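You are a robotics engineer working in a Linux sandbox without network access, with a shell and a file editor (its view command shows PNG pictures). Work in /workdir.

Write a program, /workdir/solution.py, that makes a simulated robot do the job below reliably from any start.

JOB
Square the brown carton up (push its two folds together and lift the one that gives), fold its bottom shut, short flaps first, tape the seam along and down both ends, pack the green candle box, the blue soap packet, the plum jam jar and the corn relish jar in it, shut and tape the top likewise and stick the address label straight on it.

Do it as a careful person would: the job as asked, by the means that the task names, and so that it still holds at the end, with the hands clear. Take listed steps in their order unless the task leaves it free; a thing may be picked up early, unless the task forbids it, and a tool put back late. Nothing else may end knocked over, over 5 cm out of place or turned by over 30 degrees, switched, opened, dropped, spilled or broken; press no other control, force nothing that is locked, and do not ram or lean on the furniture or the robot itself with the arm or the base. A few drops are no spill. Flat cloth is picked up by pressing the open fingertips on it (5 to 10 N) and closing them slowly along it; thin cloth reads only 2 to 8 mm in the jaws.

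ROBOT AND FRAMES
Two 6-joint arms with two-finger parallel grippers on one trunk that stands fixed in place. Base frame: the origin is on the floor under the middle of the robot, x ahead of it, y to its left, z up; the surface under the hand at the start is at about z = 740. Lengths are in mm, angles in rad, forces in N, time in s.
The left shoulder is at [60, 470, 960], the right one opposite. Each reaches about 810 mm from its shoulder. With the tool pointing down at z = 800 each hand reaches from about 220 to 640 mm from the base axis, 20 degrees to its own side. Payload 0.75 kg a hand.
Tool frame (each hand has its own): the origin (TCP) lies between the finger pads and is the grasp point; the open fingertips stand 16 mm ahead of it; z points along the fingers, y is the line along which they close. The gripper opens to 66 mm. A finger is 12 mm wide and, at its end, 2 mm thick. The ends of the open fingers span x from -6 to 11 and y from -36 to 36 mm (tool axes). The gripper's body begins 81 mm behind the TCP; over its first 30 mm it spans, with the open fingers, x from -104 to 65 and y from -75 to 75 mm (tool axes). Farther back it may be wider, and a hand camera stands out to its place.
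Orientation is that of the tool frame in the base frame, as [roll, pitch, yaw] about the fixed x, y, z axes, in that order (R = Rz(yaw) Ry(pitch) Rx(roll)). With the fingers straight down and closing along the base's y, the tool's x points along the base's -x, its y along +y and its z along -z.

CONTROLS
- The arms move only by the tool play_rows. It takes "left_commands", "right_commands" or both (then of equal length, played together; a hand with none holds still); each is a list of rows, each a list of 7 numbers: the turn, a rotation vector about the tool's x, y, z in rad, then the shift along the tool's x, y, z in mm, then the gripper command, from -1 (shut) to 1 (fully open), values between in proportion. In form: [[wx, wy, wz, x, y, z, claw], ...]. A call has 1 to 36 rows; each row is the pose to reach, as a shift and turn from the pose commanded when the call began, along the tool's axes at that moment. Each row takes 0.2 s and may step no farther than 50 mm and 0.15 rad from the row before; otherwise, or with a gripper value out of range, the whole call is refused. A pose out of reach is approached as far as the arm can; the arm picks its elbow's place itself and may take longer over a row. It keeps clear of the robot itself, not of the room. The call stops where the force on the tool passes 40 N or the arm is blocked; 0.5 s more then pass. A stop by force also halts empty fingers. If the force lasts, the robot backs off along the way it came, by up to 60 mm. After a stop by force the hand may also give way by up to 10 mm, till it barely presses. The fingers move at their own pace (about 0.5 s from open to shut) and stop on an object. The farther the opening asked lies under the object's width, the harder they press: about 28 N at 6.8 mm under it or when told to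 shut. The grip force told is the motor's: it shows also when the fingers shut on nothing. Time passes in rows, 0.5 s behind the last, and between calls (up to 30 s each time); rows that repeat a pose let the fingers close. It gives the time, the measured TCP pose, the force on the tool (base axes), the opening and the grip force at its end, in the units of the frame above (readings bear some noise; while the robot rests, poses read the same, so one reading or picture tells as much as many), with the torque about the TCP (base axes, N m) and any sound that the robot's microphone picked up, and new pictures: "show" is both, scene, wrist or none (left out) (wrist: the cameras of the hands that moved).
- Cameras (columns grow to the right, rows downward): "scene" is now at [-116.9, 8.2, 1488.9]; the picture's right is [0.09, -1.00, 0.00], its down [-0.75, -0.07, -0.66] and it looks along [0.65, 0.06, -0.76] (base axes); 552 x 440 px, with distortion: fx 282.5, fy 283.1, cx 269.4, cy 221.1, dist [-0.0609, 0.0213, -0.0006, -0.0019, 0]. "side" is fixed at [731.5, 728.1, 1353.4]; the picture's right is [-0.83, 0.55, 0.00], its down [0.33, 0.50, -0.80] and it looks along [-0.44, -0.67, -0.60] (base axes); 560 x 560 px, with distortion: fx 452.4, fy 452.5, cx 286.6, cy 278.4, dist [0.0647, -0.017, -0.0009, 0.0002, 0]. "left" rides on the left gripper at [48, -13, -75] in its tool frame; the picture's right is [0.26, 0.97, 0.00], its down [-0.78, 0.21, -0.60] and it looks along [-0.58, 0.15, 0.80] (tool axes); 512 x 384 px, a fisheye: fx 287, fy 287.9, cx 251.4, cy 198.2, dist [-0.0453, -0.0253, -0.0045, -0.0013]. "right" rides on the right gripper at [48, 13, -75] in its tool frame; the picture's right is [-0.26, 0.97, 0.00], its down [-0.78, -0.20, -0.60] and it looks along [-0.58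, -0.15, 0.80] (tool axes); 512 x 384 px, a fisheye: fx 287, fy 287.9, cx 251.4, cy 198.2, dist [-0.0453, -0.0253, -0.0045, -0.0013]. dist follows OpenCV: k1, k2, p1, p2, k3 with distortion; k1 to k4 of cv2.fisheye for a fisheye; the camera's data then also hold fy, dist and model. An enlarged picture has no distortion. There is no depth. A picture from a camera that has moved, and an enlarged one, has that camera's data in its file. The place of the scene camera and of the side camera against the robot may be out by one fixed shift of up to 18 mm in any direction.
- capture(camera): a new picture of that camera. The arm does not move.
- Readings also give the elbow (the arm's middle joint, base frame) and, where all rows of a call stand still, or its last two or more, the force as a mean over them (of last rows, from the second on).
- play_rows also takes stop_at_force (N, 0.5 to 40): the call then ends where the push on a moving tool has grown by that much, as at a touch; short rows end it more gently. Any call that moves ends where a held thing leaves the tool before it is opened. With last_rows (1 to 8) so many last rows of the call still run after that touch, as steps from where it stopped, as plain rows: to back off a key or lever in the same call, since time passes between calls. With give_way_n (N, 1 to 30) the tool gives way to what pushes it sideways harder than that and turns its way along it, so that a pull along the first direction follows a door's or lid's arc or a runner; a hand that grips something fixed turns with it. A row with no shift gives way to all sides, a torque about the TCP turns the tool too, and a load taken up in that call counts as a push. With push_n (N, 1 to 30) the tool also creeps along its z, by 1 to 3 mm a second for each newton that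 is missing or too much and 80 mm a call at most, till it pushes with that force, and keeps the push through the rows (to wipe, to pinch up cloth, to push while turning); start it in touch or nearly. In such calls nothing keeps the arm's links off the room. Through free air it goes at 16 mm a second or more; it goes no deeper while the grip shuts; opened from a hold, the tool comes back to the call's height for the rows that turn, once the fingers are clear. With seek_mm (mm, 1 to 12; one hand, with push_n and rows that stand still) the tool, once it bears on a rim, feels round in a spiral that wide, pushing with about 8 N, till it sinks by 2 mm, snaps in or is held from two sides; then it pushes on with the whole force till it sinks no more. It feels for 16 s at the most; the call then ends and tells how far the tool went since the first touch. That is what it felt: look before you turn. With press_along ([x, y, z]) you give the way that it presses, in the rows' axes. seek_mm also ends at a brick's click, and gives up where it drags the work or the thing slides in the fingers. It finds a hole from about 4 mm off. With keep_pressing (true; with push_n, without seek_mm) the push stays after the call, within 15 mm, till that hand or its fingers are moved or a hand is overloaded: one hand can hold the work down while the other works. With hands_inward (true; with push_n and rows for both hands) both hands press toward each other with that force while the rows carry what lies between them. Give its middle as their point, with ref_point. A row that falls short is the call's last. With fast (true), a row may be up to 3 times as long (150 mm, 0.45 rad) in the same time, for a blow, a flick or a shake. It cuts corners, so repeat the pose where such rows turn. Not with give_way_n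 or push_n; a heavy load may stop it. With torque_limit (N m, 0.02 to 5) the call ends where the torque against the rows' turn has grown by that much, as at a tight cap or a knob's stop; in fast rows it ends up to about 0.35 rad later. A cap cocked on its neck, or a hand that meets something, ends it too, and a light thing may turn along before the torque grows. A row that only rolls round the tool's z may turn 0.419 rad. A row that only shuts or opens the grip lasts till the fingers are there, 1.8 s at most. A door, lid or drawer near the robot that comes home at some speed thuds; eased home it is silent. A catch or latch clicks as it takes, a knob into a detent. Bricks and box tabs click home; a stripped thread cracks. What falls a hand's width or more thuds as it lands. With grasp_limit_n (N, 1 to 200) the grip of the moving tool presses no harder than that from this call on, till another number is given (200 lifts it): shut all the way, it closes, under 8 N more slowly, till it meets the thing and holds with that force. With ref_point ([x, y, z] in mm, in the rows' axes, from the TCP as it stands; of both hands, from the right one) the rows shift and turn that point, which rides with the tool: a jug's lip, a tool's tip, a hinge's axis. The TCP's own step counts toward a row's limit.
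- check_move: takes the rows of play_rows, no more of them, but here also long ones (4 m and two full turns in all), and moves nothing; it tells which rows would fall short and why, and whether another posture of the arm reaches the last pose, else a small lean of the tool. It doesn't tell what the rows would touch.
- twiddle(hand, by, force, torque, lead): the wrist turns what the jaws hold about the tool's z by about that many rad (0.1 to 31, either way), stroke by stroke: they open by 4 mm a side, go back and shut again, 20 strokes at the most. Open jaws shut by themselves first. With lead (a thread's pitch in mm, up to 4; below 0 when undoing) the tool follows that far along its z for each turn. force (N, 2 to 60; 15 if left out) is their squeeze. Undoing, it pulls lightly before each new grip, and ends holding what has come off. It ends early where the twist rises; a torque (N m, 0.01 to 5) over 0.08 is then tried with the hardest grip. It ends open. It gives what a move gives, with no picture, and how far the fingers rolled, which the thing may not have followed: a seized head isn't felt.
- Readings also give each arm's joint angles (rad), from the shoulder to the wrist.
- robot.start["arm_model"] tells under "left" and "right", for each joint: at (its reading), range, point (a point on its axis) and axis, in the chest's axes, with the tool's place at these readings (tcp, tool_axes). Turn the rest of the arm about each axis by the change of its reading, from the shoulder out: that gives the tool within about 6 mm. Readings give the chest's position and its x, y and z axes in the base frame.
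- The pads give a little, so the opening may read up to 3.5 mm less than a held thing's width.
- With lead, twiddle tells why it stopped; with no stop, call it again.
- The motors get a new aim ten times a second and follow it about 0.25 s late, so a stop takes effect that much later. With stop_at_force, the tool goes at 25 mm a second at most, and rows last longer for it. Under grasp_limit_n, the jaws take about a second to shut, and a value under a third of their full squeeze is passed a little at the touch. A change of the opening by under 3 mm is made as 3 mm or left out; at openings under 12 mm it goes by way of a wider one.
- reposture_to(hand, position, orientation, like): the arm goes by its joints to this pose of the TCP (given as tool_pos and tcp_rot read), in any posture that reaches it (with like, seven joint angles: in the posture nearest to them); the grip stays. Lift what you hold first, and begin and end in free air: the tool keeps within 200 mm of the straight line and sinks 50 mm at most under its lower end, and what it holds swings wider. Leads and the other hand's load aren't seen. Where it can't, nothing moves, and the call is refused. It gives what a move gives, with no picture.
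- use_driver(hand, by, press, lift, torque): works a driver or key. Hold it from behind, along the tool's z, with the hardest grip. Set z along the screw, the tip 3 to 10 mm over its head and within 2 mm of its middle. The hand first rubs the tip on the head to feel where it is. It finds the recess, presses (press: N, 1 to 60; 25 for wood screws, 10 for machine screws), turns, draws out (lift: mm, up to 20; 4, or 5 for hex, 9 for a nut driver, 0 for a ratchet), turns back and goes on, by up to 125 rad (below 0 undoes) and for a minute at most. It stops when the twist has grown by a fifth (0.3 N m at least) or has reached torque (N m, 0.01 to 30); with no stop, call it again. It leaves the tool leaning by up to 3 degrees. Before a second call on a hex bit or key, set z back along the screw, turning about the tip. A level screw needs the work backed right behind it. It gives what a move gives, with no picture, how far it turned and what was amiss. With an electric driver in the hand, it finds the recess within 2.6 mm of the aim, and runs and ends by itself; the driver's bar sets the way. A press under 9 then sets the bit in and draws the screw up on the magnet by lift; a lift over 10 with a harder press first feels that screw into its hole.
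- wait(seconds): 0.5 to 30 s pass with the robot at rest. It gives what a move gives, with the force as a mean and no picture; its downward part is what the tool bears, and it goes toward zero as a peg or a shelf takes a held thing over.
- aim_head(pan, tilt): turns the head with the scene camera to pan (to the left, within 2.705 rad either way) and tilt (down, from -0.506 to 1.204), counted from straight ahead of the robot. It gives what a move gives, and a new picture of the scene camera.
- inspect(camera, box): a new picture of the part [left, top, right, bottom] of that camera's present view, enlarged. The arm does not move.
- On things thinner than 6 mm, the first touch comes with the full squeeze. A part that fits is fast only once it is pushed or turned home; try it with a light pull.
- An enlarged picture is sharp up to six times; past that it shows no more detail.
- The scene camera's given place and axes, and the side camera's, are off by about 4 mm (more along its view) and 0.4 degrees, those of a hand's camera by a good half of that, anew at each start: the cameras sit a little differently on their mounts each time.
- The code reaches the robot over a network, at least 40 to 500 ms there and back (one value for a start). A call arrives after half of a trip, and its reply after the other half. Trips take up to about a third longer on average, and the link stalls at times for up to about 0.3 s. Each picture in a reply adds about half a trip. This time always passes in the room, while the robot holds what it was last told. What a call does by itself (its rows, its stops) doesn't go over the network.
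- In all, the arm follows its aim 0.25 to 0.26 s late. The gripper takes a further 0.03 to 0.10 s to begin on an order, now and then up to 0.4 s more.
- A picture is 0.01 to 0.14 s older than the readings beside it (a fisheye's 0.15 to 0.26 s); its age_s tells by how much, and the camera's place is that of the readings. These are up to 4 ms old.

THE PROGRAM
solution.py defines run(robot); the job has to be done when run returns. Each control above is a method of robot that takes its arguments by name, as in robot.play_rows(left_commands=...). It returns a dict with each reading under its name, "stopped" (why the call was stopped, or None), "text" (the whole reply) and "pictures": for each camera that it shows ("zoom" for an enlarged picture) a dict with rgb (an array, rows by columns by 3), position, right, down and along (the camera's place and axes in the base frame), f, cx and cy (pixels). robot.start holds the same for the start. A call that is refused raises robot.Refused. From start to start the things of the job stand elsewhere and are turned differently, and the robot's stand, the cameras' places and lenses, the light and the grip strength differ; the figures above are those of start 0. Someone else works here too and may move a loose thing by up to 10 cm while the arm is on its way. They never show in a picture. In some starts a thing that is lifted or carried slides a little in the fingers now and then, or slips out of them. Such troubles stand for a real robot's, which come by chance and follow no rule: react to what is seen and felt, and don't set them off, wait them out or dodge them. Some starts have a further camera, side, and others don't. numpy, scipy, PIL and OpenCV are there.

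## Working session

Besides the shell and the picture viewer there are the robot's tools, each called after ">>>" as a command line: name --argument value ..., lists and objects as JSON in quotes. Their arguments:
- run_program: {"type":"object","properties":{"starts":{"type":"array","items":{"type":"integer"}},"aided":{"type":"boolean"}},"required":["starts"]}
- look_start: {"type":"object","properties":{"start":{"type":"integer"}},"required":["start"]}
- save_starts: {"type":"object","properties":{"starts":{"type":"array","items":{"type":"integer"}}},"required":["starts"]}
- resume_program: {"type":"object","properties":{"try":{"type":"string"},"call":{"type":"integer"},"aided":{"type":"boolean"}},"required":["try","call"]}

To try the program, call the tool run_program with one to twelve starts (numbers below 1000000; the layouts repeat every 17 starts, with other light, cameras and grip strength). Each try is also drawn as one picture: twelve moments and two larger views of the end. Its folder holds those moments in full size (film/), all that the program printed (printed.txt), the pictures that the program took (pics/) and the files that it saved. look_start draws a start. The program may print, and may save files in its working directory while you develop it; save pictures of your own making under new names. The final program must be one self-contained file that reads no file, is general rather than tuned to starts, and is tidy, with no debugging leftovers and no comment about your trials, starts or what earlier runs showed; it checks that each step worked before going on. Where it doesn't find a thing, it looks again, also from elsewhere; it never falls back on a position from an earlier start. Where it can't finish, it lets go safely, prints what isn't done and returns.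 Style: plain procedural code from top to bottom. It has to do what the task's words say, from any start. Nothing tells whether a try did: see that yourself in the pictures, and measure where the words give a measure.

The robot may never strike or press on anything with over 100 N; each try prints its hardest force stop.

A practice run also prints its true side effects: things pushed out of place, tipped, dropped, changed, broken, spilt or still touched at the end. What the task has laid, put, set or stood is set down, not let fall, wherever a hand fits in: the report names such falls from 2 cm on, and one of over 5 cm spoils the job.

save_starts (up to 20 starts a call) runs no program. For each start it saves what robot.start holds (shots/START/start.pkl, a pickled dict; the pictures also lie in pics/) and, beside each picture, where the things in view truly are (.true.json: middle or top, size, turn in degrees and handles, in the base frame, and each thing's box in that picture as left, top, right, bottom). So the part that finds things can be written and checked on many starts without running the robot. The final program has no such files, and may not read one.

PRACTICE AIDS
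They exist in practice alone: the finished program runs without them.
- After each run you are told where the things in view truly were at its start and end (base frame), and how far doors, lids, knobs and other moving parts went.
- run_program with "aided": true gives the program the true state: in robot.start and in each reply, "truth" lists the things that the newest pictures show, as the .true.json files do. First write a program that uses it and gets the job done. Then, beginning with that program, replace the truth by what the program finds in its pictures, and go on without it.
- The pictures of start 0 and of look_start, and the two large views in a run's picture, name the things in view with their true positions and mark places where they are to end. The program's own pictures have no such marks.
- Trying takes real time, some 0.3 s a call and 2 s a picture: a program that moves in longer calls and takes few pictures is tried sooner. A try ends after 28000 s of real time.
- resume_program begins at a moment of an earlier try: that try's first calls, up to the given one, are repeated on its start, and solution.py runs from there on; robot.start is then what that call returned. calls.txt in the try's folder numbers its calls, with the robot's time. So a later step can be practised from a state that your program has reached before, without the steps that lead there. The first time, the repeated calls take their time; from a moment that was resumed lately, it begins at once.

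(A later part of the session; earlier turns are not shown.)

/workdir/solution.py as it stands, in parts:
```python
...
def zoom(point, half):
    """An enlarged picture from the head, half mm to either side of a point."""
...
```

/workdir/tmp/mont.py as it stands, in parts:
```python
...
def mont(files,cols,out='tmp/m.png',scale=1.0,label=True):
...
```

View /workdir/tmp/legs152.png

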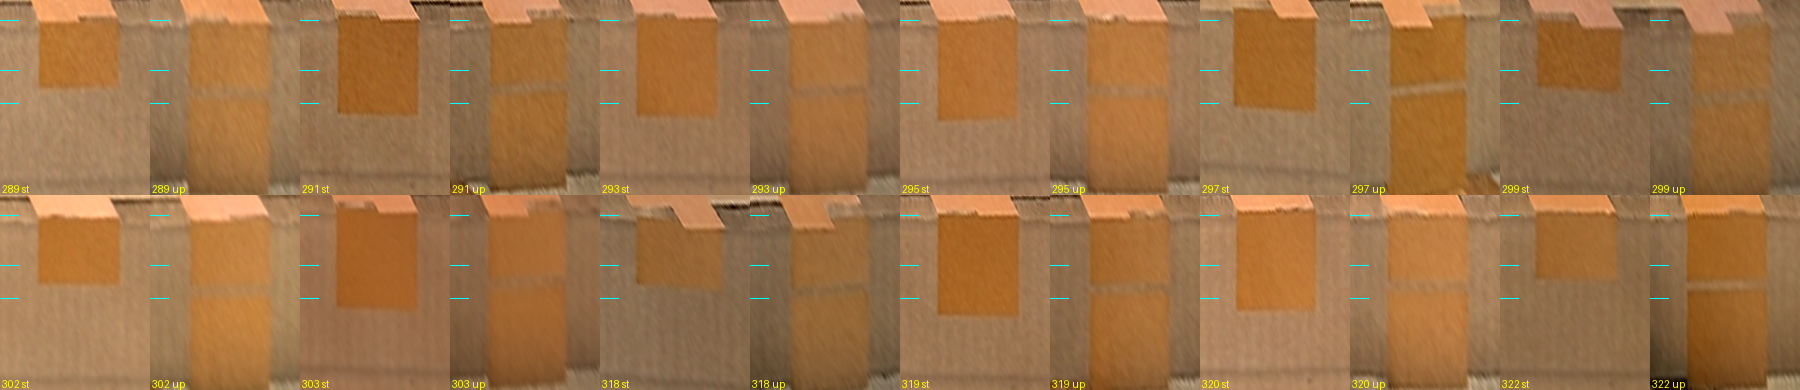

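View /workdir/tmp/m.png

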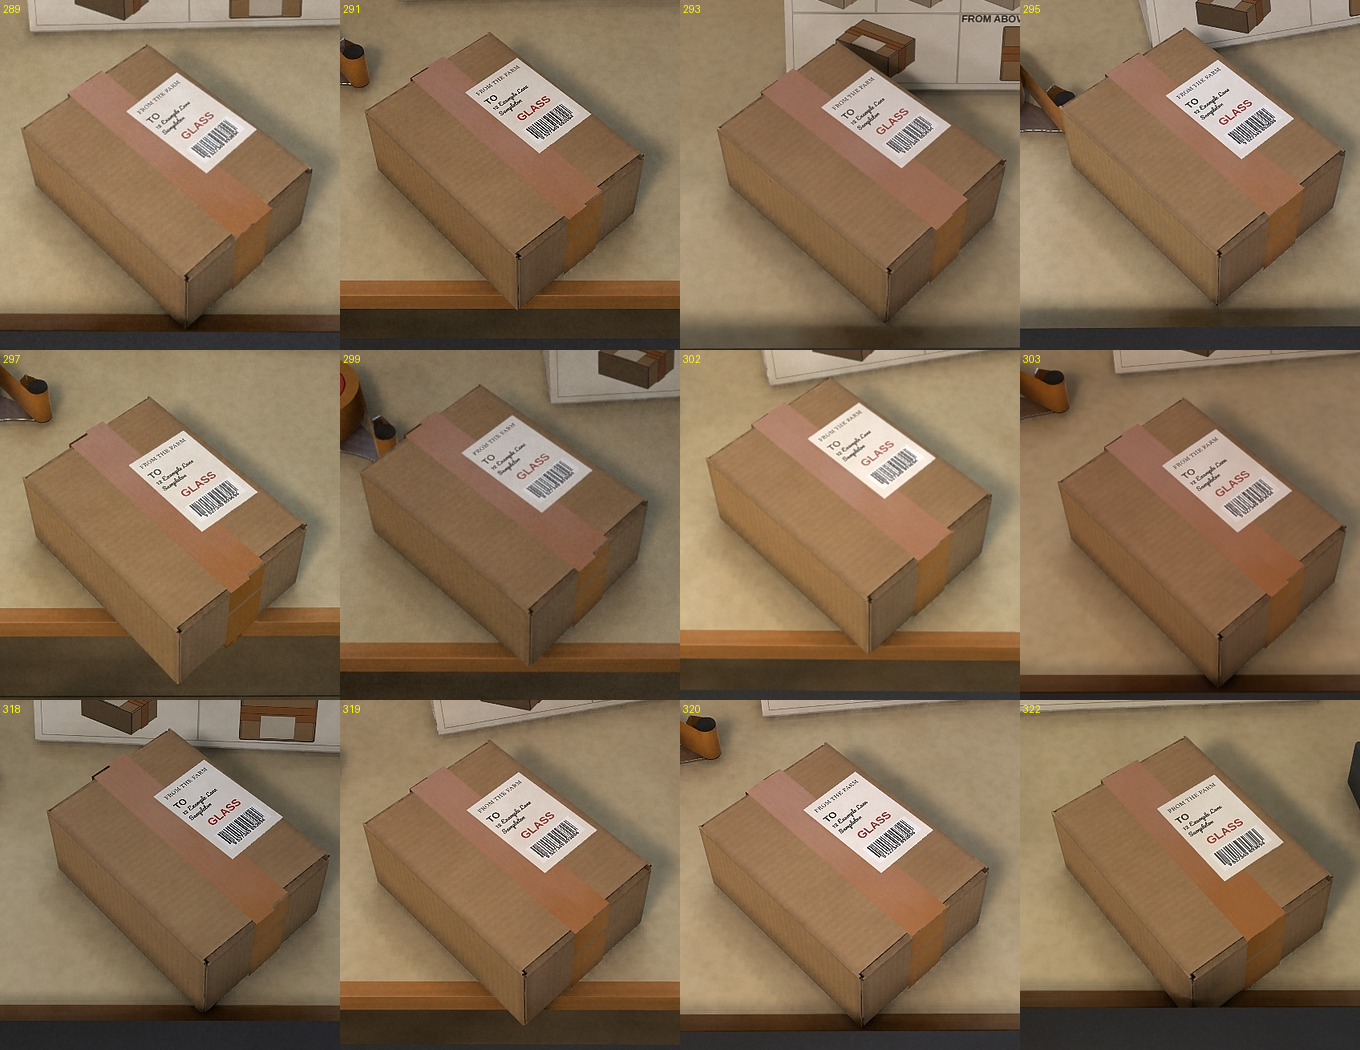

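View /workdir/tmp/m2.png

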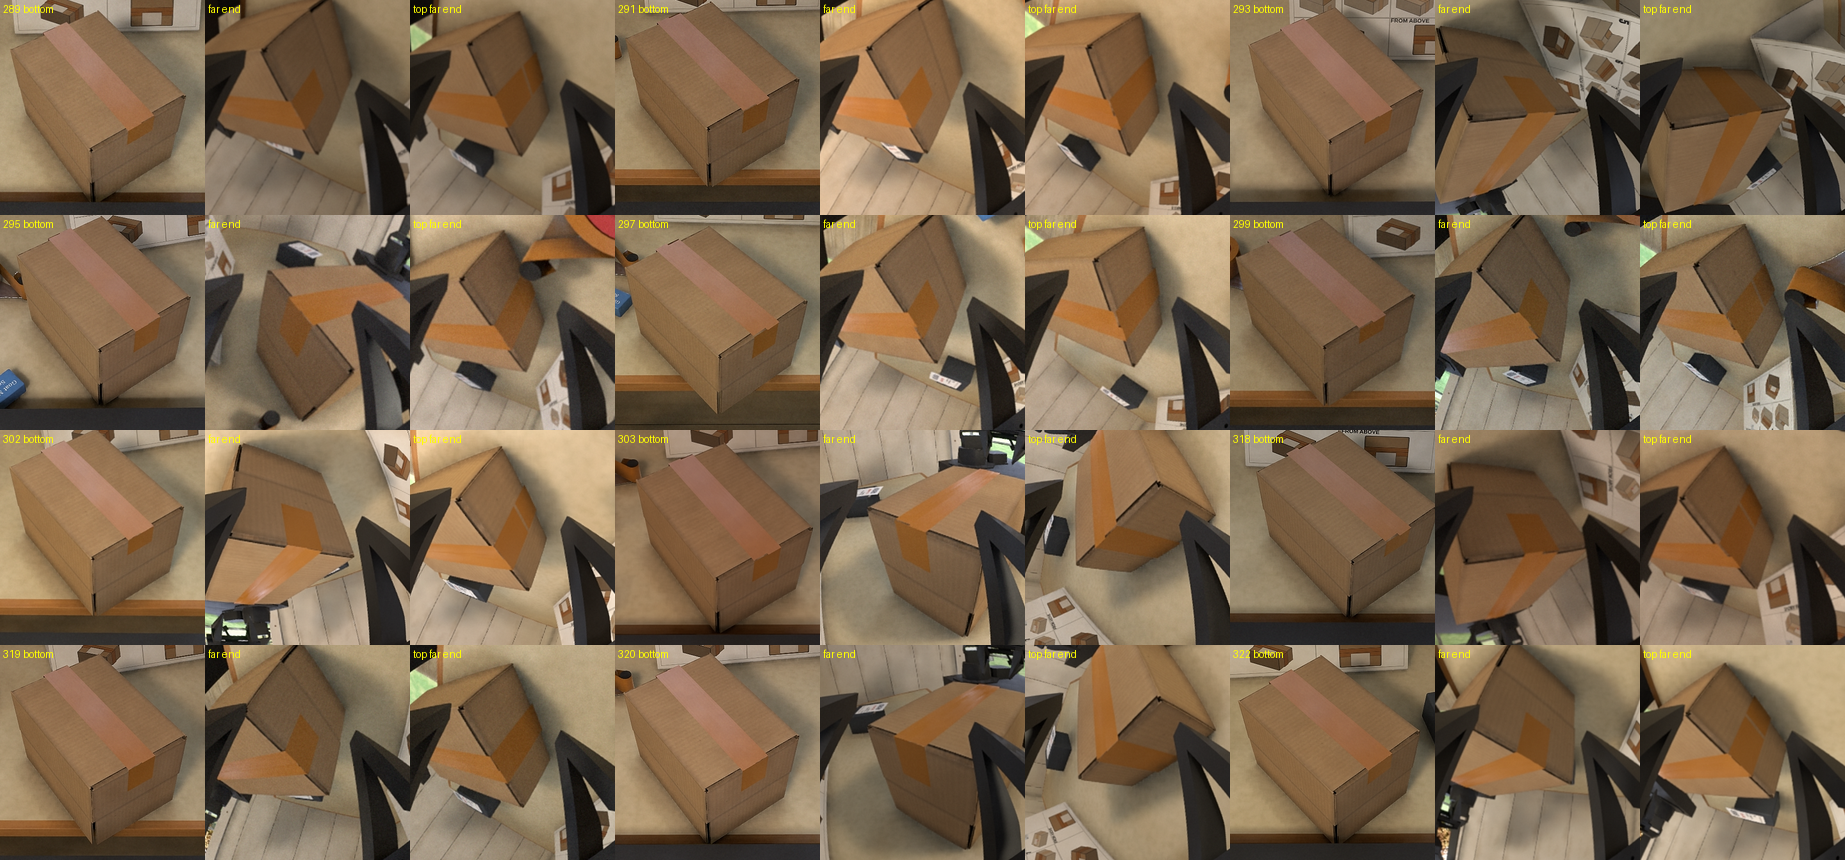

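```bash
cd /workdir; python3 - <<'E'
import sys,glob; sys.path.insert(0,'tmp'); from mont import mont
d=sorted(glob.glob('runs/152_start322/pics/*zoom.png'))
s=[f for f in d if 400<int(f.split('/')[-1][:3])<525]
print([f[-12:] for f in s])
mont(s[-11:]+[d[-1]],4,'tmp/m.png',0.68)
E
grep -n -i "truth\|open(\|pickle\|log(\|note(\|peek\|DRY\|start [0-9]" solution.py; grep -n "^import\|^from" solution.py; python3 -m py_compile solution.py && echo compiles
```

```text
['422_zoom.png', '442_zoom.png', '461_zoom.png', '475_zoom.png', '485_zoom.png', '492_zoom.png', '503_zoom.png', '519_zoom.png', '523_zoom.png']
666:    red, green, blue = cv2.split(np.log(cv2.GaussianBlur(rgb.astype(np.float32), (0, 0), 0.8) + 4))
6:import cv2
7:import numpy as np
8:from scipy.spatial.transform import Rotation
compiles
```

View /workdir/tmp/m.png

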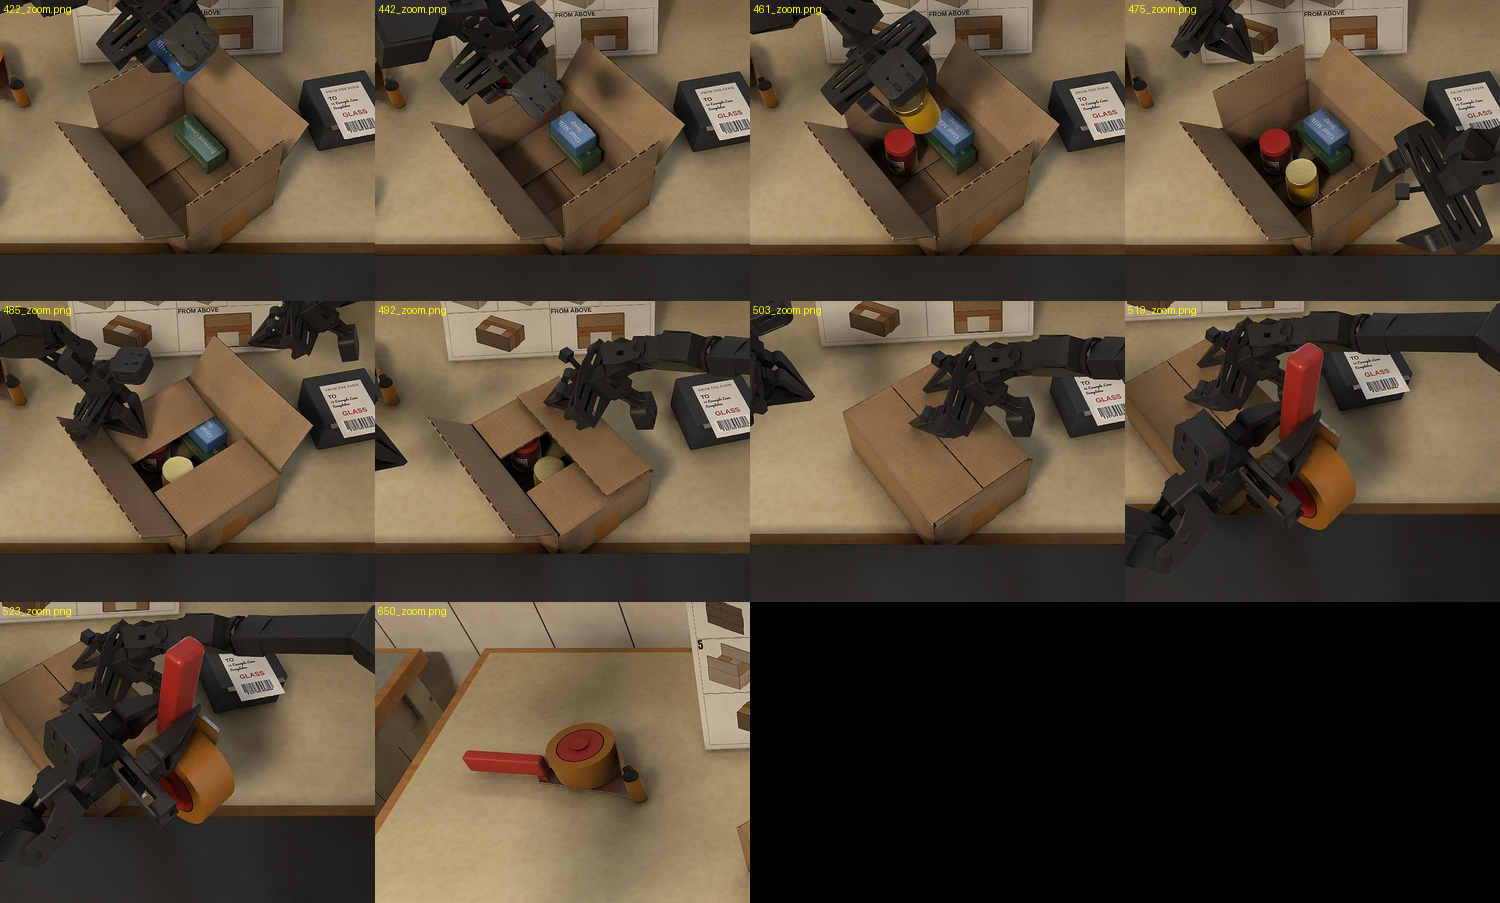

